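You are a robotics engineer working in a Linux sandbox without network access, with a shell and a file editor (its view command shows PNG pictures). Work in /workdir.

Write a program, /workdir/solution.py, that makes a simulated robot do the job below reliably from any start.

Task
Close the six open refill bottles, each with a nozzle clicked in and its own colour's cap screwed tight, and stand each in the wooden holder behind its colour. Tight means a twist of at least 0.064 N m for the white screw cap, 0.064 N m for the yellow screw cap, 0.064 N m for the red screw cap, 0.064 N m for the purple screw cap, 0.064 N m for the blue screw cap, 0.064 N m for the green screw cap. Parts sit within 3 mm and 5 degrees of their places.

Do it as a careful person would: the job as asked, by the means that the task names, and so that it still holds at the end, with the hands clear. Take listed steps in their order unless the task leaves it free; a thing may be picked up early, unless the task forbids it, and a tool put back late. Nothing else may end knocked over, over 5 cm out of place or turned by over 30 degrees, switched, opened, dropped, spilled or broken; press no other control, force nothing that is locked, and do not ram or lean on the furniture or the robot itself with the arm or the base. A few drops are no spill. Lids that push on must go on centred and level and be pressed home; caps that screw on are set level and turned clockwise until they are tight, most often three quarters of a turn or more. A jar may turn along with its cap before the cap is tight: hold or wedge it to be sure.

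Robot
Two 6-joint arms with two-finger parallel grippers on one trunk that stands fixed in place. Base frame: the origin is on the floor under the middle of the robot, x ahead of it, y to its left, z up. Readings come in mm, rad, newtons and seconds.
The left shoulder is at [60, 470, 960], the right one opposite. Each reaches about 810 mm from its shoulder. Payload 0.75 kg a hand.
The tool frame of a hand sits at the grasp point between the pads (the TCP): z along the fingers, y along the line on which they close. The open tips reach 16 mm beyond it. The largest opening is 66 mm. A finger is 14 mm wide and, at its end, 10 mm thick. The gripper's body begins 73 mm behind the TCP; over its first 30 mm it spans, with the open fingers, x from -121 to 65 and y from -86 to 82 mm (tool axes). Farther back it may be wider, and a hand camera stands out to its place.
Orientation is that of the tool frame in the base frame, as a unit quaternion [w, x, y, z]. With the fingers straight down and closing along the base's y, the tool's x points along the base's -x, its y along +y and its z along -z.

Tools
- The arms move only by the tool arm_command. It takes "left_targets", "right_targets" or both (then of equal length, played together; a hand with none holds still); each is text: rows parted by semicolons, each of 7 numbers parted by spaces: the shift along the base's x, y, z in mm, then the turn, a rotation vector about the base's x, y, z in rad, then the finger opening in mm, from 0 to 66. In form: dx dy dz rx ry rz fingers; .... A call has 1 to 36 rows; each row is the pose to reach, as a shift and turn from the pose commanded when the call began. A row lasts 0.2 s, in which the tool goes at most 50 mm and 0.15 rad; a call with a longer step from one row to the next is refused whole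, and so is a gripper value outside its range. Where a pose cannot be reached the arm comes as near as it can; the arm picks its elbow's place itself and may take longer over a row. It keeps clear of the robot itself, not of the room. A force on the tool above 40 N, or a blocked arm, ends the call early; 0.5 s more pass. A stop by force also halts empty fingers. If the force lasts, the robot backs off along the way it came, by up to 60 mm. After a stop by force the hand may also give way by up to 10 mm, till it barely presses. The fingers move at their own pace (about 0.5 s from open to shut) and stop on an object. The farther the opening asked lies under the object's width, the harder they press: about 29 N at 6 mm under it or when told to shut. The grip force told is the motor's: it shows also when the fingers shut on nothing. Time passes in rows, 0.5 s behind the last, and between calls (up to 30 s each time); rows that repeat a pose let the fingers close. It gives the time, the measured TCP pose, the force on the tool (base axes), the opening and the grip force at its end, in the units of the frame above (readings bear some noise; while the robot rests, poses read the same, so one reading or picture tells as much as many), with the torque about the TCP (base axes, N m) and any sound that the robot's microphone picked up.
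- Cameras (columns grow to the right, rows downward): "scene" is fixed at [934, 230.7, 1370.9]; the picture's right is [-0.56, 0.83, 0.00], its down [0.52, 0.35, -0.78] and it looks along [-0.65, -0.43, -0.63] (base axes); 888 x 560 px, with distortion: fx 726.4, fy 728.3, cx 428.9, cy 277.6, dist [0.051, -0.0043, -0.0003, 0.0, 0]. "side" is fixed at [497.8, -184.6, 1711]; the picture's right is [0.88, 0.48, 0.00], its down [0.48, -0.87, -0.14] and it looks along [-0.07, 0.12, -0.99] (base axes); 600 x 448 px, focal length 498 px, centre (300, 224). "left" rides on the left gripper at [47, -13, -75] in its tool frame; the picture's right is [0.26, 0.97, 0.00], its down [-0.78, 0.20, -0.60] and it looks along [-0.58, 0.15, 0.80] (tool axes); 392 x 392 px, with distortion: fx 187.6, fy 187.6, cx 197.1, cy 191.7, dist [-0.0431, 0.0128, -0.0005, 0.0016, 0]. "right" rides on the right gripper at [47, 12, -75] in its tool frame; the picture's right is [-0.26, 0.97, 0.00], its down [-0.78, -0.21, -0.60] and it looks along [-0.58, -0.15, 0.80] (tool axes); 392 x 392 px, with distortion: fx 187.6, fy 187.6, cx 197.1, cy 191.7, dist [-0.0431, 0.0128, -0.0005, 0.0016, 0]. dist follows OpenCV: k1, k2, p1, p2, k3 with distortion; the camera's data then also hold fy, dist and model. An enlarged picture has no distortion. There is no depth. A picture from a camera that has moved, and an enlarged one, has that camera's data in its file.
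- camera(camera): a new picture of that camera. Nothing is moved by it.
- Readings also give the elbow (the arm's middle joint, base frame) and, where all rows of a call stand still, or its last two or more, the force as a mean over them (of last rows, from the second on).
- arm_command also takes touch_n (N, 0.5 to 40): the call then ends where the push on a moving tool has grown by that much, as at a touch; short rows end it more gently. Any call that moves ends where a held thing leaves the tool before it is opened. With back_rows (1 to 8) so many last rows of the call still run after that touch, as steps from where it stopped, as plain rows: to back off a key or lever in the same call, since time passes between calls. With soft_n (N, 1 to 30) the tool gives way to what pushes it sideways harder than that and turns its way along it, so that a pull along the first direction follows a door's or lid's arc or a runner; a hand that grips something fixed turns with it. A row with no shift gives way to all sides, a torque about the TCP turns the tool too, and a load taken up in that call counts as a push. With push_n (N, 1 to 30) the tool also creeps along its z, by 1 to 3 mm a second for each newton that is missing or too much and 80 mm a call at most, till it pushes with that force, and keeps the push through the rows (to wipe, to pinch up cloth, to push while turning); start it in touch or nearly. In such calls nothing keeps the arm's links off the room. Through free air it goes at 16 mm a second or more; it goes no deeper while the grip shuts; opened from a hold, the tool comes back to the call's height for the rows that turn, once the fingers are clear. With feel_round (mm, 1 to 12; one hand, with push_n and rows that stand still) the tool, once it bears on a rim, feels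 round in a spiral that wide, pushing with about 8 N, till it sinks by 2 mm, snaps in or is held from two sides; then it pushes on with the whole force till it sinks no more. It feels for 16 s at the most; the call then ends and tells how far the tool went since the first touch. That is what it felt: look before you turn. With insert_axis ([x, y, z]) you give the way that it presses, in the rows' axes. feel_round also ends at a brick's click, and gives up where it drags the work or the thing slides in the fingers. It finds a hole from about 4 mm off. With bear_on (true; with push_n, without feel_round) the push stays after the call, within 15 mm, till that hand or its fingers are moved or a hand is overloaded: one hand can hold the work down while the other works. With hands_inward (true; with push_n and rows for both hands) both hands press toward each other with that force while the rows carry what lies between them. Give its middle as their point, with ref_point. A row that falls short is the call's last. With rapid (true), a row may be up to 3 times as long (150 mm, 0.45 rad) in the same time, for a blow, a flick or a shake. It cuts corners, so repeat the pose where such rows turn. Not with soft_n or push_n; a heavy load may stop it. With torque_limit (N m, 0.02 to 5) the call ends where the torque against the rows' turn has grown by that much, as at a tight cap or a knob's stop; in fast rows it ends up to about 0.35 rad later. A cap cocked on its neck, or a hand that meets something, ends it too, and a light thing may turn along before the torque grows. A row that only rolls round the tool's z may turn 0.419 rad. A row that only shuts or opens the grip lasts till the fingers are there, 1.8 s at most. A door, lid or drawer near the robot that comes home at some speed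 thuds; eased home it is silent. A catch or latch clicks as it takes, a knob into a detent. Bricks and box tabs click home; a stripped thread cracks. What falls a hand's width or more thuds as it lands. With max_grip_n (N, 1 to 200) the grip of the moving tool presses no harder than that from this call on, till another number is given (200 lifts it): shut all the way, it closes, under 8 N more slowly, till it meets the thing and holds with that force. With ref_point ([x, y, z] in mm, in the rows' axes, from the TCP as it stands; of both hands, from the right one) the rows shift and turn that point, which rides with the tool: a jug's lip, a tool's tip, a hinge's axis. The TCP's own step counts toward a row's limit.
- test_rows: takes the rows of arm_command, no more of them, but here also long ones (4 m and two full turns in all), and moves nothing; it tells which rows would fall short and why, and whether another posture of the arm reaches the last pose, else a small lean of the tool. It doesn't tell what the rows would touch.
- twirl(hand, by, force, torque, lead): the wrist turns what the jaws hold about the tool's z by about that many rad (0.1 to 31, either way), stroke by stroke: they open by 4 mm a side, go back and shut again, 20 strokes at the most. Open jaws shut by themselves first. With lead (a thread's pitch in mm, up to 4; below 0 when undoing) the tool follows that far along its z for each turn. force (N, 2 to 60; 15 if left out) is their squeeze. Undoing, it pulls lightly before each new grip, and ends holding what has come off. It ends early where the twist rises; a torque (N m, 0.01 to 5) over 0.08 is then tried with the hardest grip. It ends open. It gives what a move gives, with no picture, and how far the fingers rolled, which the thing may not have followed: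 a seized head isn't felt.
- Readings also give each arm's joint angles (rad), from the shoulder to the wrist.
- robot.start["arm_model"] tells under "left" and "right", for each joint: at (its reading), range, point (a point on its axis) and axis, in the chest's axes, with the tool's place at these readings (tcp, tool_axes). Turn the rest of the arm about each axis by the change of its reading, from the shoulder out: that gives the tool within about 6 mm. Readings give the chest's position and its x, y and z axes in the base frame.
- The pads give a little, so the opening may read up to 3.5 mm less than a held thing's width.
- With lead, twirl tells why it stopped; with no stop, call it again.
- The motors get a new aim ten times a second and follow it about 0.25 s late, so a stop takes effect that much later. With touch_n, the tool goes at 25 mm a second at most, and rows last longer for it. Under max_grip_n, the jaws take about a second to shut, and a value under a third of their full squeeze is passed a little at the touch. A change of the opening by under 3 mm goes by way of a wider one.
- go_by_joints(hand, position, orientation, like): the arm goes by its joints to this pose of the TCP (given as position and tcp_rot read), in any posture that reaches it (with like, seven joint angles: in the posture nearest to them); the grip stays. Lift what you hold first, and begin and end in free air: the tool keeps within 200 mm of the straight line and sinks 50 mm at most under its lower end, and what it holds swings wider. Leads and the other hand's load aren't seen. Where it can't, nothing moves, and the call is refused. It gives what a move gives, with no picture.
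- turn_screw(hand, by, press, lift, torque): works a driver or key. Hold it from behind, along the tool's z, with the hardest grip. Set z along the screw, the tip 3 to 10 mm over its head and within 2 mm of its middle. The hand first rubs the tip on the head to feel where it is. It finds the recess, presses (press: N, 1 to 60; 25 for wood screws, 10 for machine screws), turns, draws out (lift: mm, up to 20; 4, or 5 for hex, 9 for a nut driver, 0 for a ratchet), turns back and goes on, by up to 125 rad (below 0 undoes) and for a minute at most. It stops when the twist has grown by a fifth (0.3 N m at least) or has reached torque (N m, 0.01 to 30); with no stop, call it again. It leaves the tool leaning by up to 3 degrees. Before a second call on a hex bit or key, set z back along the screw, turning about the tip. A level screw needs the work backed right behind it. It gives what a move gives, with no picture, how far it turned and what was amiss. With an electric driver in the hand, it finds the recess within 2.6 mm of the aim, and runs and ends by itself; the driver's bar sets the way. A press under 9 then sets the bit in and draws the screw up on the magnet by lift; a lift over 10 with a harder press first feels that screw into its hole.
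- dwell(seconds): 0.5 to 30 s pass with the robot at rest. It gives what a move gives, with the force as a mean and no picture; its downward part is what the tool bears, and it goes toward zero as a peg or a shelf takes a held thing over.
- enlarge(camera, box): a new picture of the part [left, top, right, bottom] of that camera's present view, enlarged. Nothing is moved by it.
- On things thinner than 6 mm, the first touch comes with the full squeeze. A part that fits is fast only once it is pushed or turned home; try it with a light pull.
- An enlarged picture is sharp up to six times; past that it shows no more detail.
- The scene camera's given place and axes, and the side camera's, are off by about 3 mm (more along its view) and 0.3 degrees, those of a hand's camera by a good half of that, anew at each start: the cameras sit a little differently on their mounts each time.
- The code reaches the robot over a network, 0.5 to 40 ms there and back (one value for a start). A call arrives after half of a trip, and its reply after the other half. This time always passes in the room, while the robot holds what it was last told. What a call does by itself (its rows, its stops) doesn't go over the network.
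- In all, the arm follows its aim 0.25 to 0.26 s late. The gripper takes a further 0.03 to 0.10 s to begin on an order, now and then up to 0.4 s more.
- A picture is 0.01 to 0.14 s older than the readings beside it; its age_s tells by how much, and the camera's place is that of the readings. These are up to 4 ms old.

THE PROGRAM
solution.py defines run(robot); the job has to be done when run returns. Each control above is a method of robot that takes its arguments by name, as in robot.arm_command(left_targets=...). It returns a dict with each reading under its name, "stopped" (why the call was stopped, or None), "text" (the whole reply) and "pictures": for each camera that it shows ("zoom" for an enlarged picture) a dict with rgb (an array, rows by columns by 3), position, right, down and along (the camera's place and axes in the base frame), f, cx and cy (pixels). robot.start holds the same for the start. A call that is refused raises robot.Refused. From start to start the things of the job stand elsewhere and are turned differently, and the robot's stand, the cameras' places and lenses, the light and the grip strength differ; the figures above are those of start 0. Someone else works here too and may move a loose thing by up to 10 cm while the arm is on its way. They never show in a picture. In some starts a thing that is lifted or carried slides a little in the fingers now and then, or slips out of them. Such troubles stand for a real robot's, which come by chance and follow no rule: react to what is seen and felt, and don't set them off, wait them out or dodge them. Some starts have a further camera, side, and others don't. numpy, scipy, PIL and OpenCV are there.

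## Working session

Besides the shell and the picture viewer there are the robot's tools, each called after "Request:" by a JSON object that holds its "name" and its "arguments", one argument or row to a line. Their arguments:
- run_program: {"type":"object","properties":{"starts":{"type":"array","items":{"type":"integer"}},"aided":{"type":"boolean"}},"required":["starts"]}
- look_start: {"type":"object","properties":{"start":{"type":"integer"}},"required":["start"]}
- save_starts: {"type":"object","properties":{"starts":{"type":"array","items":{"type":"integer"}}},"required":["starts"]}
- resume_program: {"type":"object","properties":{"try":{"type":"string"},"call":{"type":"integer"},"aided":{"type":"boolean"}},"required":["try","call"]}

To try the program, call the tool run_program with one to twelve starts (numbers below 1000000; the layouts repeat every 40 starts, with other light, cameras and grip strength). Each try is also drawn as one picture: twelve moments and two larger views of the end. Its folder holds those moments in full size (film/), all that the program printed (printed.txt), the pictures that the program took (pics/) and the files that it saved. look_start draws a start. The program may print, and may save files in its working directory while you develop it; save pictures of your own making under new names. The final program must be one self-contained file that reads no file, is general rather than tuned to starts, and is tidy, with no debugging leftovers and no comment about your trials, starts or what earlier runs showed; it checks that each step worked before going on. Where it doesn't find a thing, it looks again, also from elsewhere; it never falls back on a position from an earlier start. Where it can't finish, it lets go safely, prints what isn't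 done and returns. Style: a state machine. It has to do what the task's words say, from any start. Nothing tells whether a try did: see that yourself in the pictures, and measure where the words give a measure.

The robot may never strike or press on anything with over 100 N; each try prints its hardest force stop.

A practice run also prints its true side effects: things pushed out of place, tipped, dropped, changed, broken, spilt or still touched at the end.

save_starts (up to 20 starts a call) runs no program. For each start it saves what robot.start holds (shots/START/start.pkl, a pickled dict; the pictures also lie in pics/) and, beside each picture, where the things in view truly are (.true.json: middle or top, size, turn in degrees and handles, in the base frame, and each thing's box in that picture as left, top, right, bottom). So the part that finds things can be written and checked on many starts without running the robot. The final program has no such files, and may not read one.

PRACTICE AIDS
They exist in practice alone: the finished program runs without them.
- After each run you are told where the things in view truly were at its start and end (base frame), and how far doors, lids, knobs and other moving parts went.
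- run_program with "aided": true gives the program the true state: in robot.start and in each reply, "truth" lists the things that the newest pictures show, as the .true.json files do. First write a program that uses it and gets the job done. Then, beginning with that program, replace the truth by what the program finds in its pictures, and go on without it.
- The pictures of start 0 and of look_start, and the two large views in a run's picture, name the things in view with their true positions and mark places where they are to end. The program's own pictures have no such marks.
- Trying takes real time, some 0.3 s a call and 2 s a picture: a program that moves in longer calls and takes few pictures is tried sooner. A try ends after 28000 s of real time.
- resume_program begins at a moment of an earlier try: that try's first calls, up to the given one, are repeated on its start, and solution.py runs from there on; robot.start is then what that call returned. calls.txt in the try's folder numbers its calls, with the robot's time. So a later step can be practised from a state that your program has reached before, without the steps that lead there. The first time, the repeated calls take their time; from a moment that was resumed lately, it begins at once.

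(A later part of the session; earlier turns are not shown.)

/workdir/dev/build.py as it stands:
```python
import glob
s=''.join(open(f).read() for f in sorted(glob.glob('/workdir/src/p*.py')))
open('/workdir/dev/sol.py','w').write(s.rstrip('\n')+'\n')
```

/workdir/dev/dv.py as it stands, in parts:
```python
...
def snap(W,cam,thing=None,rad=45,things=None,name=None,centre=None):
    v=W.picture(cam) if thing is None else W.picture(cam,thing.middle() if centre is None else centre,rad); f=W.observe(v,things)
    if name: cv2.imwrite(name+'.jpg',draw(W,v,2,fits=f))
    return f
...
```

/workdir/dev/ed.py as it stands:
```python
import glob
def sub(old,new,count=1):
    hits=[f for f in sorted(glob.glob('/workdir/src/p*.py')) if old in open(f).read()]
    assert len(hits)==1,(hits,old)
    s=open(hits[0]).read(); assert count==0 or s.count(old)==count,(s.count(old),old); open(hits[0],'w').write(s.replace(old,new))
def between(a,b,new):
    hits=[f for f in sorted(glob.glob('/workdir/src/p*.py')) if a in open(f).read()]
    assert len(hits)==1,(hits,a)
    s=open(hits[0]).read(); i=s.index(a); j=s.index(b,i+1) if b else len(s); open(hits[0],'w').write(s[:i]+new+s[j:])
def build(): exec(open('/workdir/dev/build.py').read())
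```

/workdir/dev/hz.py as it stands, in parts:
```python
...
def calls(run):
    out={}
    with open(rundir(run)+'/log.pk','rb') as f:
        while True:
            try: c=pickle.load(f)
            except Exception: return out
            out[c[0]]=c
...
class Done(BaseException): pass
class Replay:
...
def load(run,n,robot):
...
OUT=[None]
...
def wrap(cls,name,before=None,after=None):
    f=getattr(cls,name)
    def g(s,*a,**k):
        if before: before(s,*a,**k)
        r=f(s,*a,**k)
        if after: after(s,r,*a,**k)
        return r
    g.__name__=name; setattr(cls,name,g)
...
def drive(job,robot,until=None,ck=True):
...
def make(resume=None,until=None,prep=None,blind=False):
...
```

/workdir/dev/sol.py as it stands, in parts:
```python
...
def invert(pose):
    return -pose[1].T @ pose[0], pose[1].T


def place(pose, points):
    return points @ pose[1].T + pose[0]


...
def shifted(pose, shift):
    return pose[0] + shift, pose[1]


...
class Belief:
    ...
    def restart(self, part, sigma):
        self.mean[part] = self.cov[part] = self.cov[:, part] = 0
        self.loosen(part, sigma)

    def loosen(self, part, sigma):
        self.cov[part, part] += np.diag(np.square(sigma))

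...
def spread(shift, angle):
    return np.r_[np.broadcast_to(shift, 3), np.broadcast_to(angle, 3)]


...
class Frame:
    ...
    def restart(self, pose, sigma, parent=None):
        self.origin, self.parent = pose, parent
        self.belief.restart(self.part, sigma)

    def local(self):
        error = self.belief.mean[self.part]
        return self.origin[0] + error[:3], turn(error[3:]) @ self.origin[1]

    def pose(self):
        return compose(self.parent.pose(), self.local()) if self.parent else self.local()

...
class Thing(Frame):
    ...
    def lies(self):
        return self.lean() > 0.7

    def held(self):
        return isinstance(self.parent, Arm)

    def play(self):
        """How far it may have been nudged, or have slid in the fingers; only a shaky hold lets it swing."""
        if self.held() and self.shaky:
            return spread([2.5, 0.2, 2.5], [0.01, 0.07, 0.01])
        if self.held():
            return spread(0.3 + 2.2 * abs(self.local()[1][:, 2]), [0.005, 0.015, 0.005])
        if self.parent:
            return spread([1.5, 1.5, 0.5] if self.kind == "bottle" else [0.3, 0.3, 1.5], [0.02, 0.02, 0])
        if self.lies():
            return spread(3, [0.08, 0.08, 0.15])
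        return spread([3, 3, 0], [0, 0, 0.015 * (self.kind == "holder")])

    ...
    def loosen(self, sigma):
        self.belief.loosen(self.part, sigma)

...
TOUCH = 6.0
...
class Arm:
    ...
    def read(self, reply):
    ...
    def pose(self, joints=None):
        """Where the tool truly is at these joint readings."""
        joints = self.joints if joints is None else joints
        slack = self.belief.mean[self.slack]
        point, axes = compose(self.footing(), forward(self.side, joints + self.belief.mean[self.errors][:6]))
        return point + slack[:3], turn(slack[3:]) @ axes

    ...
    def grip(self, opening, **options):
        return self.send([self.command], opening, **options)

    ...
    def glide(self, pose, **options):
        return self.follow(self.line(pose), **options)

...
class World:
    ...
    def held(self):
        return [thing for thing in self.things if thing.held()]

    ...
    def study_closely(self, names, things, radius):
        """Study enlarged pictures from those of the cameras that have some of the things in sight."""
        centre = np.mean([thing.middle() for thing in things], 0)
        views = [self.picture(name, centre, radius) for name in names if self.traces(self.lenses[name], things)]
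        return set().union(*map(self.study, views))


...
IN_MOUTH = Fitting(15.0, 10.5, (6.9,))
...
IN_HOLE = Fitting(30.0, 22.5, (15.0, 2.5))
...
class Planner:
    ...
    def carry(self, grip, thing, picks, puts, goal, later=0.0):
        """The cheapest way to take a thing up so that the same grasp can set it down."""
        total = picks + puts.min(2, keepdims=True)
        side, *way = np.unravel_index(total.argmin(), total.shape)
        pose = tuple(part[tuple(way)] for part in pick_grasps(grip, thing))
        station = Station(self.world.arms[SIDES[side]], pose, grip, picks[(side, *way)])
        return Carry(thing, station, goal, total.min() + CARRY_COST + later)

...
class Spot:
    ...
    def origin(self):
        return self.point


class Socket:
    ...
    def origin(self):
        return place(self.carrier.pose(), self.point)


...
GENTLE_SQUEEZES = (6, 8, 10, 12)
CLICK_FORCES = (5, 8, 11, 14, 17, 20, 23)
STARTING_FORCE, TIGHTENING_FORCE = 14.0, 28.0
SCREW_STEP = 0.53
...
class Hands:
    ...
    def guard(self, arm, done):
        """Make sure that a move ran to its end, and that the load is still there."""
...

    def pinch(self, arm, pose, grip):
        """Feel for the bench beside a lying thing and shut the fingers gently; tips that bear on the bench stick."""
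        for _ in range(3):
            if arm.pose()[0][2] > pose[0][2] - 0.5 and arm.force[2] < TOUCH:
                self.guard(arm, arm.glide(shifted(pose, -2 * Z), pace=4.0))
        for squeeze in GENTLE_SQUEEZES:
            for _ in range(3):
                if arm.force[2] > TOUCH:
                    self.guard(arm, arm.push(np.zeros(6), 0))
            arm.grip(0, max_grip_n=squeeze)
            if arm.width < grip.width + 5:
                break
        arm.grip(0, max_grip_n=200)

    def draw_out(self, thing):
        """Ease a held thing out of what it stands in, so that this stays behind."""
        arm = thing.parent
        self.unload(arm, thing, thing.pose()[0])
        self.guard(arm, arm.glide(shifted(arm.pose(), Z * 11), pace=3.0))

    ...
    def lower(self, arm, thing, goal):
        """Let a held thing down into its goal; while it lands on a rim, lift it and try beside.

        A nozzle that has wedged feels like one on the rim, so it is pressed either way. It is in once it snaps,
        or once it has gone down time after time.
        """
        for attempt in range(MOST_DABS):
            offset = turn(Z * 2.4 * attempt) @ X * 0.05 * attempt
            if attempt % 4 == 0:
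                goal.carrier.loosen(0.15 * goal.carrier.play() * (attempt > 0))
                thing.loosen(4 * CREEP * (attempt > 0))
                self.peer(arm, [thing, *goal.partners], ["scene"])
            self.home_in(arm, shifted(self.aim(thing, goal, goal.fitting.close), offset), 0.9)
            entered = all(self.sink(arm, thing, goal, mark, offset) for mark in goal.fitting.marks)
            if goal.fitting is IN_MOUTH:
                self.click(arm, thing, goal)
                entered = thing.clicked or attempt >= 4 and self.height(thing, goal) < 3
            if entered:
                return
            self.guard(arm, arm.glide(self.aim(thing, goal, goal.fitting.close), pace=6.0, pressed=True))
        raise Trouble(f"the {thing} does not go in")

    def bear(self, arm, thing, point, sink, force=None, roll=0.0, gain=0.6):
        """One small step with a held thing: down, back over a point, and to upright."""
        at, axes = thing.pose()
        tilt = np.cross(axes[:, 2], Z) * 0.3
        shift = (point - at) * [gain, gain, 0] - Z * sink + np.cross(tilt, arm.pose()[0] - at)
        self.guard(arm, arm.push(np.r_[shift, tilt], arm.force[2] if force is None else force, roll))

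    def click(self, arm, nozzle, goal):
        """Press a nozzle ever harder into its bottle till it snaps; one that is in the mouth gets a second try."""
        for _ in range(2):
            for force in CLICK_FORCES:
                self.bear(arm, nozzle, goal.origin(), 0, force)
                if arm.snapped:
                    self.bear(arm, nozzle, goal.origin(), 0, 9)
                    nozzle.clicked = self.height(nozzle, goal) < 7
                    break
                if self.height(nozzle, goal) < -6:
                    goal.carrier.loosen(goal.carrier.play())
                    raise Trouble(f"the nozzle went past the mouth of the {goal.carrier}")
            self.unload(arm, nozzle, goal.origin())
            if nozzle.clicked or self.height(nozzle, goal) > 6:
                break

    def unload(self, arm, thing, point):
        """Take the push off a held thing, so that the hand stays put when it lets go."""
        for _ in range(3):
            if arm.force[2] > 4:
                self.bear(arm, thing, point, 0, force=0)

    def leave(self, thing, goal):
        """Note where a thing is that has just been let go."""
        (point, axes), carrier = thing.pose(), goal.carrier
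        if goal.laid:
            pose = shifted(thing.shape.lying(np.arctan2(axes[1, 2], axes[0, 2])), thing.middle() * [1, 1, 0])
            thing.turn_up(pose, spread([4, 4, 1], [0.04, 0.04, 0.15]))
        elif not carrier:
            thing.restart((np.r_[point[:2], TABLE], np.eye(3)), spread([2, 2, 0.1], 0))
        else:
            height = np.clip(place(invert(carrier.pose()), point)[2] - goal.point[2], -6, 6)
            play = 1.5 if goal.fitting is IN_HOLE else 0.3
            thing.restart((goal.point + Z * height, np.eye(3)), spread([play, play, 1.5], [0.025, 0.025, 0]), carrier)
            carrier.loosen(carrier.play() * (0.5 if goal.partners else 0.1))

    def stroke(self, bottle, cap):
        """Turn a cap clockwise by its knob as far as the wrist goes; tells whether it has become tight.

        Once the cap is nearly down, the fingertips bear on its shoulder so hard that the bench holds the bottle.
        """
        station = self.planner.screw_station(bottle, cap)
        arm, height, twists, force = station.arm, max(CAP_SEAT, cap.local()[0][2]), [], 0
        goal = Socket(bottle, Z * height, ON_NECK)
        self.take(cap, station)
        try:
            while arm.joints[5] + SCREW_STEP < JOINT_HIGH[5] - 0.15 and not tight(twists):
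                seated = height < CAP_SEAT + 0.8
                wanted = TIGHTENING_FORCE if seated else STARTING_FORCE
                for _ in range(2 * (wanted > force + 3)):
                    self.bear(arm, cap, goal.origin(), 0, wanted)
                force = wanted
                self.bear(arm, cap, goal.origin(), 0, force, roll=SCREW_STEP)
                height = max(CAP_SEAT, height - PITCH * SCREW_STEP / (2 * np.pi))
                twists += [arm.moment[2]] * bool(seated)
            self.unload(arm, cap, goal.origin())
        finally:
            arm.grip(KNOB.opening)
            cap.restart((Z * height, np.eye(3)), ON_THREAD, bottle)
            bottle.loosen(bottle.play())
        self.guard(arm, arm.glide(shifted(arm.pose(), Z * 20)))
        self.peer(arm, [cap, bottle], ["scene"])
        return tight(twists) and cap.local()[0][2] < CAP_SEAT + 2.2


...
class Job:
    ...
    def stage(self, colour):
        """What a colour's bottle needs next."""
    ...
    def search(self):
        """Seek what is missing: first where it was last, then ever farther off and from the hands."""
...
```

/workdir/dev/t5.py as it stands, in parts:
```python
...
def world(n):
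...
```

View /workdir/view/a.jpg

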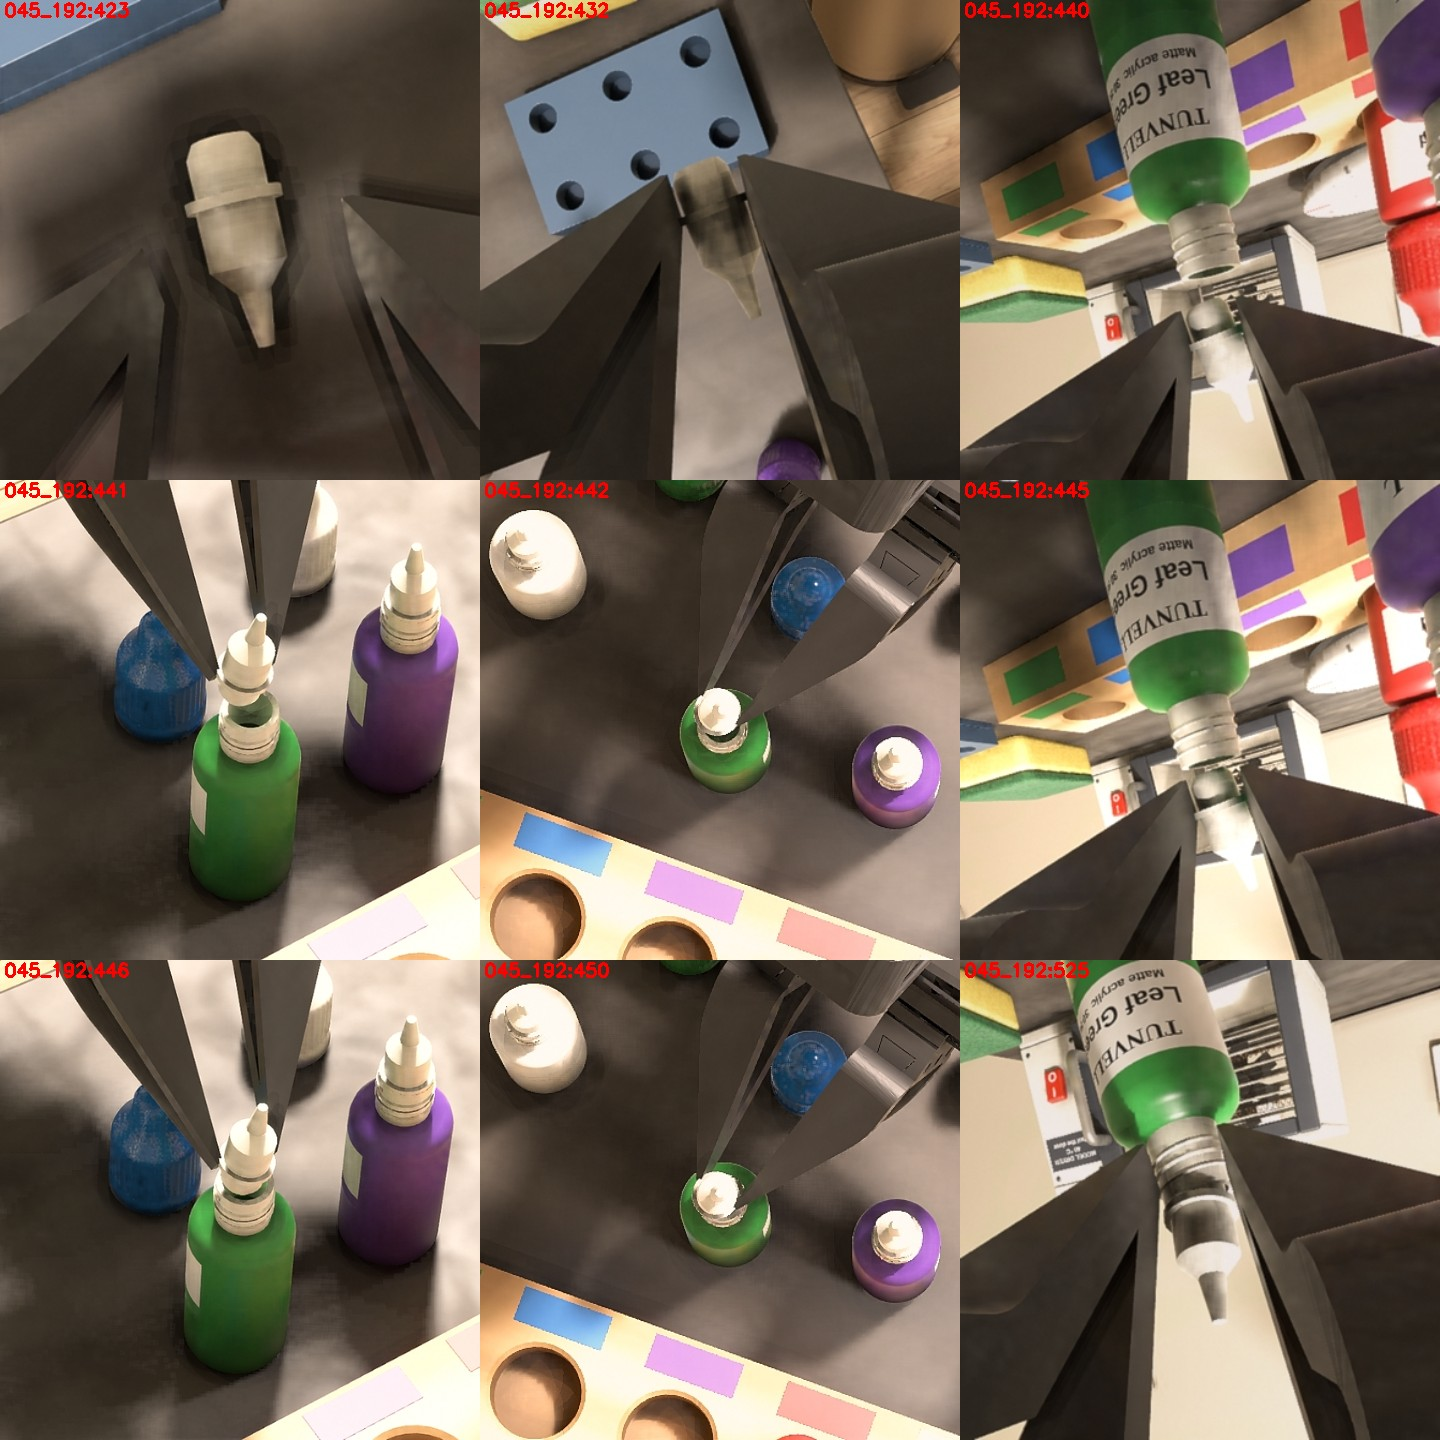

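```bash
cd /workdir/dev; cat > /tmp/t2.py <<'EOF'
import sys; sys.path.insert(0,'/workdir/dev')
from hz import *
C=calls('045_192')
for n in range(422,433):
    c=C[n]; r=c[3]
    if 'right_position' in r:
        w,*v=r['right_tcp_rot']; R=Rotation.from_quat([*v,w]).as_matrix()
        print(n,c[1],{k:v for k,v in c[2].items() if 'targets' not in k},len(c[2].get('right_targets','').split(';')),np.array(r['right_position']),'z',R[:,2],'f',np.array(r['right_force']),r['right_grip_width'],r['right_grasp_force'],r['clock'])
    if 'truth' in r:
        print('    ',n,[(x['centre'],x['tilt'],x['yaw']) for x in r['truth'] if 'nozzle' in x['name'] and x['centre'][1]<-280])
R=Replay('045_192'); job=load('045_192',430,R); t=job.world.held()[0]; print(t.local()[0],t.local()[1][:,2], job.world.arms['right'].pose()[0],t.pose()[0],t.pose()[1][:,2])
print(job.carry.station.pose)
EOF
python3 /tmp/t2.py; grep -h "peer N.*local" ../runs/04[0-4]_start*/trace.txt | awk '{s=$0; sub(/.*local/,"",s); print s}' | grep -P "\[ ?-?[3-9]\d\.\d* " | uniq | head -30
```

```text
422 arm_command {} 1 [ 446.5 -300.7  768.6] z [ 0.54 -0.14 -0.83] f [-1.8 -0.7  2.2] 30.2 0.0 530.8
     422 [([456.0, -299.0, 756.0], 98, -68.0)]
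     423 [([456.0, -299.0, 756.0], 98, -68.0)]
424 arm_command {} 1 [ 448.5 -299.7  768.4] z [ 0.55 -0.15 -0.82] f [-1.3 -1.   1.7] 30.2 0.1 531.6
     424 [([456.0, -299.0, 756.0], 98, -68.0)]
425 arm_command {} 1 [ 448.9 -299.9  769.9] z [ 0.55 -0.14 -0.82] f [ 2.9  0.6 -2. ] 30.2 0.0 532.4
     425 [([456.0, -299.0, 756.0], 98, -68.0)]
426 arm_command {} 1 [ 447.3 -300.9  768.9] z [ 0.54 -0.14 -0.83] f [ 0.2 -0.5  1.2] 30.2 0.0 533.1
     426 [([456.0, -299.0, 756.0], 98, -68.0)]
427 arm_command {} 3 [ 447.6 -300.4  767.5] z [ 0.55 -0.15 -0.82] f [-17.   -6.5  22.8] 27.3 0.0 534.2
     427 [([456.0, -299.0, 756.0], 98, -68.0)]
428 arm_command {} 3 [ 457.2 -297.5  771.6] z [ 0.57 -0.14 -0.81] f [-1.1 -1.7  1.2] 30.5 0.1 535.4
     428 [([456.0, -299.0, 756.0], 98, -68.0)]
429 arm_command {'max_grip_n': 6} 1 [ 458.1 -296.8  772.1] z [ 0.57 -0.14 -0.81] f [-0.7 -1.1  0.1] 13.8 3.7 537.3
     429 [([457.0, -294.0, 757.0], 99, -92.0)]
430 arm_command {'max_grip_n': 200} 1 [ 458.6 -296.5  772.4] z [ 0.57 -0.14 -0.81] f [ 0.2  0.2 -0.3] 13.1 20.8 538.5
     430 [([458.0, -294.0, 757.0], 99, -92.0)]
431 arm_command {} 5 [ 454.2 -295.   889.1] z [ 0.56 -0.13 -0.82] f [-0.4 -0.2 -1.6] 13.1 20.9 540.1
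     431 [([455.0, -293.0, 875.0], 98, -92.0)]
     432 [([455.0, -293.0, 875.0], 98, -92.0)]
[ 6.91  0.   20.58] [-0.88  0.   -0.47] [ 450.72 -286.84  770.74] [ 467.95 -290.6   758.07] [-0.97  0.22 -0.14]
(array([ 440.2 , -290.93,  764.09]), array([[ 0.81, -0.23,  0.54],
       [-0.19, -0.97, -0.13],
       [ 0.56,  0.  , -0.83]]))
 [-5.74 -0.08 28.33] [30.53  0.4 ]
 [-5.59 -0.1  28.19] [30.37  0.65]
 [-14.59  -0.28  24.72] [47.11 -1.09]
 [-14.51  -0.24  24.51] [47.23 -1.25]
 [16.09  0.18 23.3 ] [-42.07  -0.89]
 [15.96  0.19 23.88] [-42.05  -0.92]
 [12.28  0.07 27.93] [-30.45  -0.21]
 [12.36  0.07 27.86] [-30.41  -0.21]
 [-7.67 -0.29 25.92] [37.19  0.85]
 [-7.64 -0.32 25.84] [37.2   0.94]
 [12.7   0.21 25.79] [-30.46  -0.3 ]
 [12.74  0.21 25.84] [-30.34  -0.31]
 [15.93  0.38 21.8 ] [-46.81  -1.59]
 [15.87  0.38 21.86] [-46.78  -1.62]
 [-12.13   0.12   9.46] [55.72 -1.23]
 [22.5   0.17 12.41] [-56.71  -0.7 ]
 [21.89  1.07 12.42] [-56.76  -4.46]
 [-11.15   0.38  21.34] [46.95  1.15]
 [-11.22   0.23  21.37] [46.9  1.5]
 [-7.99  0.19 26.67] [36.4  -0.91]
 [-8.03  0.19 26.63] [36.47 -0.81]
 [-7.6  -0.06 29.23] [30.42  0.44]
 [-7.31  0.04 25.87] [37.22 -0.57]
 [-7.39  0.05 26.07] [37.31 -0.75]
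 [18.2   0.09 20.37] [-47.61   0.2 ]
 [18.2   0.09 20.39] [-47.63   0.21]
 [14.9   0.04 28.09] [-30.57  -0.1 ]
 [14.93  0.03 28.13] [-30.58  -0.14]
 [-8.73  0.5  29.28] [37.35 -0.59]
 [-7.84  0.37 28.2 ] [37.28 -0.78]
```

```bash
cd /workdir; python3 - <<'EOF'
import glob,re,numpy as np
pre,post,rim=[],[],[]
for f in sorted(glob.glob('runs/04[0-4]_start*/trace.txt')):
    L=open(f).read().split('\n'); noz=False
    H=lambda l: float(re.search(r'off \[(.*?)\]',l)[1].split()[2])
    for i,l in enumerate(L):
        if l.startswith('  put'): noz=' nozzle ' in l and 'bottle' in l
        if l.startswith('  take'): noz=False
        if 'heard: snap' in l and L[i+1].startswith('   bear'):
            post.append(H(L[i+1]))
            b=[x for x in L[i-3:i] if x.startswith('   bear')]
            if b: pre.append(H(b[-1]))
        if noz and l.startswith('   bear') and ' F 23 ' in l and 'snap' not in L[i-1]:
            u=[x for x in L[i+1:i+5] if x.startswith('   bear') and ' F 0 ' in x]
            rim.append((f[5:17],l.split()[1],H(l),H(u[-1]) if u else None))
for n,a in(('before snap',pre),('after',post)): print(n,len(a),np.percentile(a,[0,5,25,50,75,95,100]).round(1))
print(rim)
EOF
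```

```text
before snap 204 [-4.1  0.8  2.2  3.2  3.8  4.6  5.9]
after 204 [-7.8 -2.5 -0.5 -0.   0.4  1.5  2.2]
[('043_start146', '173', 1.96, 2.73), ('043_start147', '74', 6.45, 2.81), ('044_start162', '73', 8.7, 8.68), ('044_start162', '86', 7.55, 7.87), ('044_start162', '99', 7.57, 8.18), ('044_start162', '111', 7.54, 7.7), ('044_start162', '129', 7.72, 4.58)]
```

```bash
cd /workdir; cat > /tmp/e4.py <<'EOF'
import sys; sys.path.insert(0,'/workdir/dev')
from ed import *
between('''    def pinch(self, arm, pose, grip):''','''    def draw_out(self''','''    def pinch(self, arm, pose, grip):
        """Feel for the bench beside a lying thing and shut the fingers, gently at first; tips that bear on it stick."""
        for _ in range(3):
            if arm.pose()[0][2] > pose[0][2] - 0.5 and arm.force[2] < TOUCH:
                self.guard(arm, arm.glide(shifted(pose, -2 * Z), pace=4.0))
        for squeeze in GENTLE_SQUEEZES:
            if arm.force[2] > TOUCH:
                eased = shifted(pose, Z * (arm.pose()[0][2] + 0.8 - pose[0][2]))
                self.guard(arm, arm.glide(eased, pace=4.0, pressed=True))
            arm.grip(0, max_grip_n=squeeze)
            if arm.width < grip.width + 5:
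                break
        arm.grip(0, max_grip_n=200)

''')
sub('''        A nozzle that has wedged feels like one on the rim, so it is pressed either way. It is in once it snaps,
        or once it has gone down time after time.
''','''        A nozzle that has wedged feels like one on the rim, so it is pressed either way.
''')
sub('''            if goal.fitting is IN_MOUTH:
                self.click(arm, thing, goal)
                entered = thing.clicked or attempt >= 4 and self.height(thing, goal) < 3
            if entered:
                return
''','''            if self.click(arm, thing, goal) if goal.fitting is IN_MOUTH else entered:
                return
''')
between('''    def click(self, arm, nozzle, goal):''','''    def unload(self''','''    def click(self, arm, nozzle, goal):
        """Press a nozzle ever harder into its bottle; tells whether it is in the mouth, with or without a snap.

        One that is in the mouth must not be lifted again, or the bottle may come along.
        """
        for _ in range(1 if nozzle.shaky else 2):
            for force in CLICK_FORCES:
                self.bear(arm, nozzle, goal.origin(), 0, force)
                if arm.snapped:
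                    self.bear(arm, nozzle, goal.origin(), 0, 9)
                    nozzle.clicked = self.height(nozzle, goal) < 7
                if nozzle.clicked or self.height(nozzle, goal) < -6:
                    break
            self.unload(arm, nozzle, goal.origin())
            if nozzle.clicked or self.height(nozzle, goal) > ON_RIM:
                return nozzle.clicked
            nozzle.loosen(nozzle.play())
            self.world.study_closely([arm.side, *self.world.fixed], [nozzle, goal.carrier], 50)
        return self.height(nozzle, goal) < ON_RIM

''')
sub('''STARTING_FORCE, TIGHTENING_FORCE =''','''ON_RIM = 6.4
STARTING_FORCE, TIGHTENING_FORCE =''')
between('''        else:
            height = np.clip(place(invert(carrier.pose()), point)[2]''','''    def stroke(self''','''        elif goal.fitting is IN_MOUTH:
            thing.restart((goal.point + Z * 3, np.eye(3)), spread([0.5, 0.5, 2.0], [0.06, 0.06, 0]), carrier)
        else:
            height = np.clip(place(invert(carrier.pose()), point)[2] - goal.point[2], -6, 6)
            play = 1.5 if goal.fitting is IN_HOLE else 0.3
            thing.restart((goal.point + Z * height, np.eye(3)), spread([play, play, 1.5], [0.025, 0.025, 0]), carrier)
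        if carrier:
            carrier.loosen(carrier.play() * (0.5 if goal.partners else 0.1))

''')
between('''        if self.held() and self.shaky:''','''        if self.lies():
            return spread(3''','''        wobble = 0.04 * (self.kind == "nozzle")
        if self.held() and self.shaky:
            return spread([2.5, 0.2 + 10 * wobble, 2.5], [0.01 + wobble, 0.07, 0.01 + wobble])
        if self.held():
            return spread(0.3 + 2.2 * abs(self.local()[1][:, 2]), [0.005, 0.015, 0.005])
        if self.parent:
            shift = [1.5, 1.5, 0.5] if self.kind == "bottle" else [0.3, 0.3, 1.5]
            return spread(shift, [0.02 + wobble, 0.02 + wobble, 0])
''')
build()
EOF
python3 /tmp/e4.py; awk 'length>120' dev/sol.py; cd dev; cat > /tmp/t4.py <<'EOF'
import sys; sys.path.insert(0,'/workdir/dev')
from hz import *
OUT[0]=sys.stdout
R=Replay('045_192',453); job=load('045_192',430,R); job.state=job.deliver
drive(job,R,ck=False)
EOF
python3 /tmp/t4.py | cut -c1-170
```

```text
== 430 deliver ('green', 'nozzle') t=0 real=0 cpu=1
  put nozzle to green bottle [453. -48. 812.]
    pic 432 right f449 pC82~ N8
    pic 432 right f449 pC79~ N11
    pic 434 right f188 H57~ rB70 gB75~ bB33~ wB82~ N47
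    pic 436 scene f2064 H87 rB56 yB8 gB78 bB87 pB5 wB89 yC82 gC93 bC88 wC80~ N35
    pic 436 scene f2064 H86 rB56 yB91 gB78 bB87 pB5 wB89 yC82 gC93 bC88 wC79~ N49
    pic 436 scene f2064 H87 rB56 yB91 gB78 bB87 pB6 wB89 yC82 gC93 bC88 wC80~ N35
    pic 438 right f185 H50~ rB85 gB65~ bB0~ wB73~ N32
    pic 438 right f185 H49~ rB85 gB64~ bB0~ wB71~ N70
DIVERGED at 440 arm_command logged enlarge
END 440 real=9 cpu=13
```

```bash
cd /workdir; cat > solution.py <<'EOF'
import sys; sys.path.insert(0,'/workdir/dev')
from hz import *
T0=time.time()
run=make(resume=('044_192',414),until=lambda job: job.failures.total()>3 or job.stage('green')!='nozzle' or job.state.__name__=='search' or time.time()-T0>240)
EOF
```

```text
(no output)
```

Request:
{"name": "resume_program", "arguments": {
  "try": "044_start192",
  "call": 414,
  "aided": true
}}

```text
start 192: the program ran to its end; ended at 572 s after 44 calls; force stops 0; side effects: none; picture: runs/046_start192/film.png
truly, at the start (base frame, mm): wooden bottle holder middle [524.0, -22.0, 762.0], turned -88.0 degrees; white refill bottle middle [427.0, -132.0, 785.0], turned -89.0 degrees; yellow refill bottle middle [442.0, 64.0, 785.0], turned -71.0 degrees; red refill bottle middle [440.0, -262.0, 785.0], turned -81.0 degrees; purple refill bottle middle [447.0, 1.0, 785.0], turned -87.0 degrees; blue refill bottle middle [454.0, -196.0, 785.0], turned -129.0 degrees; green refill bottle middle [458.0, -54.0, 785.0], turned -87.0 degrees; dropper nozzle middle [508.0, -231.0, 770.0], turned -94.0 degrees; white screw cap middle [376.0, 12.0, 770.0], turned 24.0 degrees; dropper nozzle middle [506.0, -265.0, 770.0], turned -94.0 degrees; yellow screw cap middle [403.0, -209.0, 770.0], turned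 -99.0 degrees; dropper nozzle middle [456.0, -299.0, 756.0], turned -68.0 degrees; red screw cap middle [396.0, 98.0, 770.0], turned -89.0 degrees; dropper nozzle middle [542.0, -233.0, 770.0], turned -94.0 degrees; purple screw cap middle [370.0, -266.0, 770.0], turned -98.0 degrees; dropper nozzle middle [539.0, -267.0, 770.0], turned -94.0 degrees
truly, at the end (base frame, mm): wooden bottle holder middle [524.0, -22.0, 762.0], turned -88.0 degrees; white refill bottle middle [427.0, -132.0, 785.0], turned -89.0 degrees; yellow refill bottle middle [443.0, 66.0, 785.0], turned -71.0 degrees; red refill bottle middle [529.0, 1.0, 791.0], turned -148.0 degrees; purple refill bottle middle [448.0, 1.0, 785.0], turned -87.0 degrees; blue refill bottle middle [456.0, -198.0, 785.0], turned -129.0 degrees; green refill bottle middle [457.0, -54.0, 785.0], turned -86.0 degrees; dropper nozzle middle [448.0, 1.0, 827.0], turned -96.0 degrees; white screw cap middle [376.0, 12.0, 770.0], turned 24.0 degrees; yellow screw cap middle [403.0, -209.0, 770.0], turned -99.0 degrees; dropper nozzle middle [457.0, -54.0, 828.0], turned -3.0 degrees; red screw cap middle [529.0, 1.0, 832.0], turned 131.0 degrees; dropper nozzle middle [456.0, -198.0, 827.0], turned -93.0 degrees; purple screw cap middle [370.0, -266.0, 770.0], turned -98.0 degrees; dropper nozzle middle [443.0, 66.0, 827.0], turned 74.0 degrees; blue screw cap middle [402.0, -47.0, 770.0], turned 79.0 degrees
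```

```bash
cd /workdir; cut -c1-170 runs/046_start192/trace.txt | head -90; cd dev; sed -i "s/045_192/046_192/g; s/^R=Replay.*//; s/^print(job.*//; s/range(422,433)/range(422,436)/" /tmp/t2.py; python3 /tmp/t2.py
```

```text
CAMS ['zoom']
== 414 plan_nozzle ('green', 'nozzle') t=522 real=0 cpu=1
== 414 take ('green', 'nozzle') t=522 real=1 cpu=2
  take nozzle right at [ 466. -297.  758.] tilt 34 q [ 0.62  0.51  2.13 -1.39  0.46 -1.05] cost 2.4
    pic 417 right f188 H63~ yC70~ pC78 N88
    pic 419 scene f2047 bB17 wB23~ yC88 pC51~ N73
    pic 419 scene f2047 bB84 wB78~ yC88 pC51~ N73
    pic 421 right f668 N99
   peer N:[4.3 -5.4 0.1]t98/98
   settle 422 [-1.56  1.27  0.48] [-0.1  -0.03  0.22] fz 1.8
    pic 423 right f557 N94
   peer N:[4.3 -5.4 0.1]t98/98
   settle 426 [ 0.01 -0.28  0.82] [-0.09 -0.02 -0.29] fz -0.2
   grip 429 0 w 11.4 4.8
   grip 430 0 w 10.8 21.0
== 430 deliver ('green', 'nozzle') t=539 real=22 cpu=4
  put nozzle to green bottle [453. -48. 812.]
    pic 432 right f428 pC76~ N84
    pic 434 right f188 H57~ rB78 gB0~ bB0~ wB80~ N74
    pic 436 scene f2064 H86 rB53 yB8 gB77 bB87 pB5 wB86 yC76 gC90 bC81 wC83~ N63~
    pic 436 scene f2064 H87 rB53 yB89 gB77 bB87 pB5 wB86 yC76 gC90 bC81 wC83~ N63~
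    pic 436 scene f2064 H87 rB53 yB89 gB77 bB87 pB5 wB86 yC76 gC90 bC81 wC83~ N63~
    pic 438 right f185 H55~ rB72 gB0~ bB0~ wB73~ N80
   settle 439 [-0.18  0.13  1.28] [ 0.36  0.19 -0.69] fz 1.1
    pic 442 right f322 H86~ rB83~ gB80 pB0~ N89
    pic 442 scene f3774 rB53~ yB88~ gB79 pB2 wB86 gC69 bC66 wC66~ N58
    pic 442 scene f3774 rB52~ yB88~ gB79 pB74 wB86 gC69 bC65 wC66~ N58
    pic 442 side f3693 H91~ gB79 pB73 wB83 N67~
   peer N:[5.2 -6.1 0.4]t0/0 gB:[5.1 -5.9 0.0]t0/0 local [17.97  0.22 21.62] [-51.46  -0.68]
   settle 444 [ 0.56 -0.02 -0.07] [ 0.21 -0.35  0.07] fz -2.1
    pic 446 right f322 H89~ rB82~ gB23 pB89~ N79
    pic 446 right f322 H89~ rB83~ gB82 pB89~ N79
    pic 446 scene f3774 rB52~ yB87~ gB80 pB74 wB87 gC70 bC57 wC75~ N75
   peer N:[5.5 -6.0 1.0]t1/0 gB:[4.4 -5.8 0.1]t0/0 local [17.92  0.23 21.61] [-51.42  -0.68]
   settle 447 [0.7  0.47 0.79] [-0.03  0.12 -0.09] fz -1.9
   sink 448 6.9 True [0.73 0.98 5.91] f [-0.3 -3.4  5.4]
   bear 449 F 5 off [0.73 0.97 5.92] lean 0.3 f [-0.3 -0.7  5.2] mz 0.02 w 10.8 q5 2.06
   bear 450 F 8 off [0.46 0.86 5.6 ] lean 0.4 f [0.2 0.7 6.6] mz -0.01 w 10.8 q5 2.06
   bear 451 F 11 off [-0.08  0.34  3.93] lean 0.3 f [1.4 0.6 8.4] mz -0.05 w 10.8 q5 2.07
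   ! 452 None ['heard: snap']
   bear 452 F 14 off [-1.24 -0.75  0.2 ] lean 0.4 f [ 1.3  0.6 11.8] mz 0.01 w 10.8 q5 2.07
   bear 453 F 9 off [-1.23 -0.82  0.22] lean 0.4 f [0.9 0.9 8.8] mz -0.01 w 10.8 q5 2.06
   bear 454 F 0 off [-0.7  -0.22  0.19] lean 0.3 f [-0.4 -1.7  2.5] mz 0.06 w 10.8 q5 2.06
   grip 455 30.0 w 29.8 0.0
    pic 458 right f277 H81~ rB86~ gB54 pB77~ wB0~
    pic 458 scene f3748 H90~ rB56~ yB97~ gB61 pB72 wB86 gC75 bC50 wC77~
   peer gB:[4.5 -5.3 0.1]t0/0
END 458 real=86 cpu=17
422 arm_command {} 1 [ 446.4 -299.3  769.3] z [ 0.55 -0.14 -0.83] f [-1.  -0.6  1.8] 30.2 0.1 530.8
     422 [([456.0, -299.0, 756.0], 98, -68.0)]
     423 [([456.0, -299.0, 756.0], 98, -68.0)]
424 arm_command {} 1 [ 448.9 -301.   767.7] z [ 0.55 -0.14 -0.82] f [-1.5 -0.5  2.3] 30.2 0.4 531.7
     424 [([456.0, -299.0, 756.0], 98, -68.0)]
425 arm_command {} 1 [ 448.5 -299.1  769.7] z [ 0.55 -0.14 -0.83] f [ 2.   0.8 -1.6] 30.2 0.0 532.4
     425 [([456.0, -299.0, 756.0], 98, -68.0)]
426 arm_command {} 1 [ 447.9 -300.9  769.6] z [ 0.55 -0.15 -0.82] f [-0.3  0.2 -0.2] 30.2 0.1 533.1
     426 [([456.0, -299.0, 756.0], 98, -68.0)]
427 arm_command {} 3 [ 448.2 -301.5  767.4] z [ 0.55 -0.15 -0.82] f [-13.7  -5.7  19.9] 27.9 0.1 534.3
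     427 [([456.0, -299.0, 756.0], 98, -68.0)]
428 arm_command {} 3 [ 447.8 -302.   767.7] z [ 0.55 -0.15 -0.82] f [-0.2  0.8 -1.6] 29.2 0.1 535.4
     428 [([456.0, -299.0, 756.0], 98, -68.0)]
429 arm_command {'max_grip_n': 6} 1 [ 448.7 -301.1  768.2] z [ 0.55 -0.14 -0.83] f [ 0.7  1.1 -0.1] 11.4 4.8 537.5
     429 [([457.0, -300.0, 757.0], 98, -66.0)]
430 arm_command {'max_grip_n': 200} 1 [ 448.3 -301.3  768.1] z [ 0.54 -0.14 -0.83] f [0.8 0.7 0.7] 10.8 21.0 538.8
     430 [([457.0, -300.0, 757.0], 98, -66.0)]
431 arm_command {} 5 [ 444.9 -300.8  884.3] z [ 0.53 -0.14 -0.84] f [ 0.2  0.3 -1.7] 10.8 20.8 540.3
     431 [([455.0, -300.0, 874.0], 97, -69.0)]
     432 [([455.0, -300.0, 875.0], 97, -69.0)]
433 arm_command {} 34 [445.7 -54.1 900.1] z [ 0.87 -0.22 -0.44] f [-0.2 -2.   0.3] 10.8 20.6 548.2
     433 []
     434 []
435 dwell {'seconds': 0.5} 1 [445.9 -52.9 899.1] z [ 0.87 -0.22 -0.44] f [-1.4 -2.6  0. ] 10.8 20.8 550.0
     435 []
```

```bash
cd /workdir; cat > solution.py <<'EOF'
import sys; sys.path.insert(0,'/workdir/dev')
from hz import *
T0=time.time()
FULL=sol.CLICK_FORCES
def weak(s,arm,nozzle,goal): sol.CLICK_FORCES=(5,8,9) if nozzle.shaky else FULL
wrap(Hands,'click',before=weak)
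run=make(resume=('044_192',414),until=lambda job: job.failures.total()>3 or job.stage('green')!='nozzle' or job.state.__name__=='search' or time.time()-T0>300)
EOF
```

```text
(no output)
```

Request:
{"name": "resume_program", "arguments": {
  "try": "044_start192",
  "call": 414,
  "aided": true
}}

```text
start 192: the program ran to its end; ended at 541 s after 17 calls; force stops 0; side effects: none; picture: runs/047_start192/film.png
truly, at the start (base frame, mm): wooden bottle holder middle [524.0, -22.0, 762.0], turned -88.0 degrees; white refill bottle middle [427.0, -132.0, 785.0], turned -89.0 degrees; yellow refill bottle middle [442.0, 64.0, 785.0], turned -71.0 degrees; red refill bottle middle [440.0, -262.0, 785.0], turned -81.0 degrees; purple refill bottle middle [447.0, 1.0, 785.0], turned -87.0 degrees; blue refill bottle middle [454.0, -196.0, 785.0], turned -129.0 degrees; green refill bottle middle [458.0, -54.0, 785.0], turned -87.0 degrees; dropper nozzle middle [508.0, -231.0, 770.0], turned -94.0 degrees; white screw cap middle [376.0, 12.0, 770.0], turned 24.0 degrees; dropper nozzle middle [506.0, -265.0, 770.0], turned -94.0 degrees; yellow screw cap middle [403.0, -209.0, 770.0], turned -99.0 degrees; dropper nozzle middle [456.0, -299.0, 756.0], turned -68.0 degrees; red screw cap middle [396.0, 98.0, 770.0], turned -89.0 degrees; dropper nozzle middle [542.0, -233.0, 770.0], turned -94.0 degrees; purple screw cap middle [370.0, -266.0, 770.0], turned -98.0 degrees; dropper nozzle middle [539.0, -267.0, 770.0], turned -94.0 degrees
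truly, at the end (base frame, mm): wooden bottle holder middle [524.0, -22.0, 762.0], turned -88.0 degrees; white refill bottle middle [427.0, -132.0, 785.0], turned -89.0 degrees; yellow refill bottle middle [443.0, 66.0, 785.0], turned -71.0 degrees; red refill bottle middle [529.0, 1.0, 791.0], turned -148.0 degrees; purple refill bottle middle [448.0, 1.0, 785.0], turned -87.0 degrees; blue refill bottle middle [456.0, -198.0, 785.0], turned -129.0 degrees; green refill bottle middle [458.0, -54.0, 785.0], turned -87.0 degrees; dropper nozzle middle [448.0, 1.0, 827.0], turned -96.0 degrees; white screw cap middle [376.0, 12.0, 770.0], turned 24.0 degrees; yellow screw cap middle [403.0, -209.0, 770.0], turned -99.0 degrees; dropper nozzle middle [441.0, -296.0, 765.0], turned 179.0 degrees; red screw cap middle [529.0, 1.0, 832.0], turned 131.0 degrees; dropper nozzle middle [456.0, -198.0, 827.0], turned -93.0 degrees; purple screw cap middle [370.0, -266.0, 770.0], turned -98.0 degrees; dropper nozzle middle [443.0, 66.0, 827.0], turned 74.0 degrees; blue screw cap middle [402.0, -47.0, 770.0], turned 79.0 degrees
431 Trouble: the nozzle slipped out of the fingers.
```

```bash
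cd /workdir; cut -c1-170 runs/047_start192/trace.txt | grep -v "settle" | tail -n +8 | head -90
```

```text
    pic 421 right f667 N99
   peer N:[4.3 -5.4 0.1]t98/98
    pic 423 right f557 N95
   peer N:[4.3 -5.4 0.1]t98/98
   grip 427 0 w 11.3 6.0
   grip 428 0 w 10.9 18.4
== 428 deliver ('green', 'nozzle') t=537 real=21 cpu=4
  put nozzle to green bottle [453. -48. 812.]
   ! 429 stopped in row 5 (right hand): the held thing left the tool; the commanded pose is now the measured one ['stopped in row 5 (right hand): the held thing left the 
   grip 430 0 w 0.1 16.4
   grip 431 30.0 w 30.1 0.0
PRINT Trouble: the nozzle slipped out of the fingers.
== 431 recover ('green', 'nozzle') t=541 real=24 cpu=4
END 431 real=24 cpu=4
```

```bash
cd /workdir; cat > solution.py <<'EOF'
import sys; sys.path.insert(0,'/workdir/dev')
from hz import *
T0=time.time()
FULL=sol.CLICK_FORCES
def weak(s,arm,nozzle,goal): sol.CLICK_FORCES=(5,8,9) if nozzle.shaky else FULL
wrap(Hands,'click',before=weak)
def limit(*a,**k):
    if time.time()-T0>420: raise Done()
wrap(World,'picture',before=limit)
run=make(resume=('044_192',414),until=lambda job: job.failures.total()>3 or job.stage('green')!='nozzle' or bool(job.lost))
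EOF
```

```text
(no output)
```

Request:
{"name": "resume_program", "arguments": {
  "try": "044_start192",
  "call": 414,
  "aided": true
}}

```text
start 192: the program ran to its end; ended at 597 s after 63 calls; force stops 0; side effects: none; picture: runs/048_start192/film.png
truly, at the start (base frame, mm): wooden bottle holder middle [524.0, -22.0, 762.0], turned -88.0 degrees; white refill bottle middle [427.0, -132.0, 785.0], turned -89.0 degrees; yellow refill bottle middle [442.0, 64.0, 785.0], turned -71.0 degrees; red refill bottle middle [440.0, -262.0, 785.0], turned -81.0 degrees; purple refill bottle middle [447.0, 1.0, 785.0], turned -87.0 degrees; blue refill bottle middle [454.0, -196.0, 785.0], turned -129.0 degrees; green refill bottle middle [458.0, -54.0, 785.0], turned -87.0 degrees; dropper nozzle middle [508.0, -231.0, 770.0], turned -94.0 degrees; white screw cap middle [376.0, 12.0, 770.0], turned 24.0 degrees; dropper nozzle middle [506.0, -265.0, 770.0], turned -94.0 degrees; yellow screw cap middle [403.0, -209.0, 770.0], turned -99.0 degrees; dropper nozzle middle [456.0, -299.0, 756.0], turned -68.0 degrees; red screw cap middle [396.0, 98.0, 770.0], turned -89.0 degrees; dropper nozzle middle [542.0, -233.0, 770.0], turned -94.0 degrees; purple screw cap middle [370.0, -266.0, 770.0], turned -98.0 degrees; dropper nozzle middle [539.0, -267.0, 770.0], turned -94.0 degrees
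truly, at the end (base frame, mm): wooden bottle holder middle [524.0, -22.0, 762.0], turned -88.0 degrees; white refill bottle middle [427.0, -132.0, 785.0], turned -89.0 degrees; yellow refill bottle middle [443.0, 66.0, 785.0], turned -71.0 degrees; red refill bottle middle [529.0, 1.0, 791.0], turned -148.0 degrees; purple refill bottle middle [448.0, 1.0, 785.0], turned -87.0 degrees; blue refill bottle middle [456.0, -198.0, 785.0], turned -129.0 degrees; green refill bottle middle [457.0, -55.0, 785.0], turned -88.0 degrees; dropper nozzle middle [448.0, 1.0, 827.0], turned -96.0 degrees; white screw cap middle [376.0, 12.0, 770.0], turned 24.0 degrees; yellow screw cap middle [403.0, -209.0, 770.0], turned -99.0 degrees; dropper nozzle middle [457.0, -55.0, 827.0], turned -3.0 degrees; red screw cap middle [529.0, 1.0, 832.0], turned 131.0 degrees; dropper nozzle middle [456.0, -198.0, 827.0], turned -93.0 degrees; purple screw cap middle [370.0, -266.0, 770.0], turned -98.0 degrees; dropper nozzle middle [443.0, 66.0, 827.0], turned 74.0 degrees; blue screw cap middle [402.0, -47.0, 770.0], turned 79.0 degrees
454 Trouble: the nozzle in the green bottle has not clicked in.
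```

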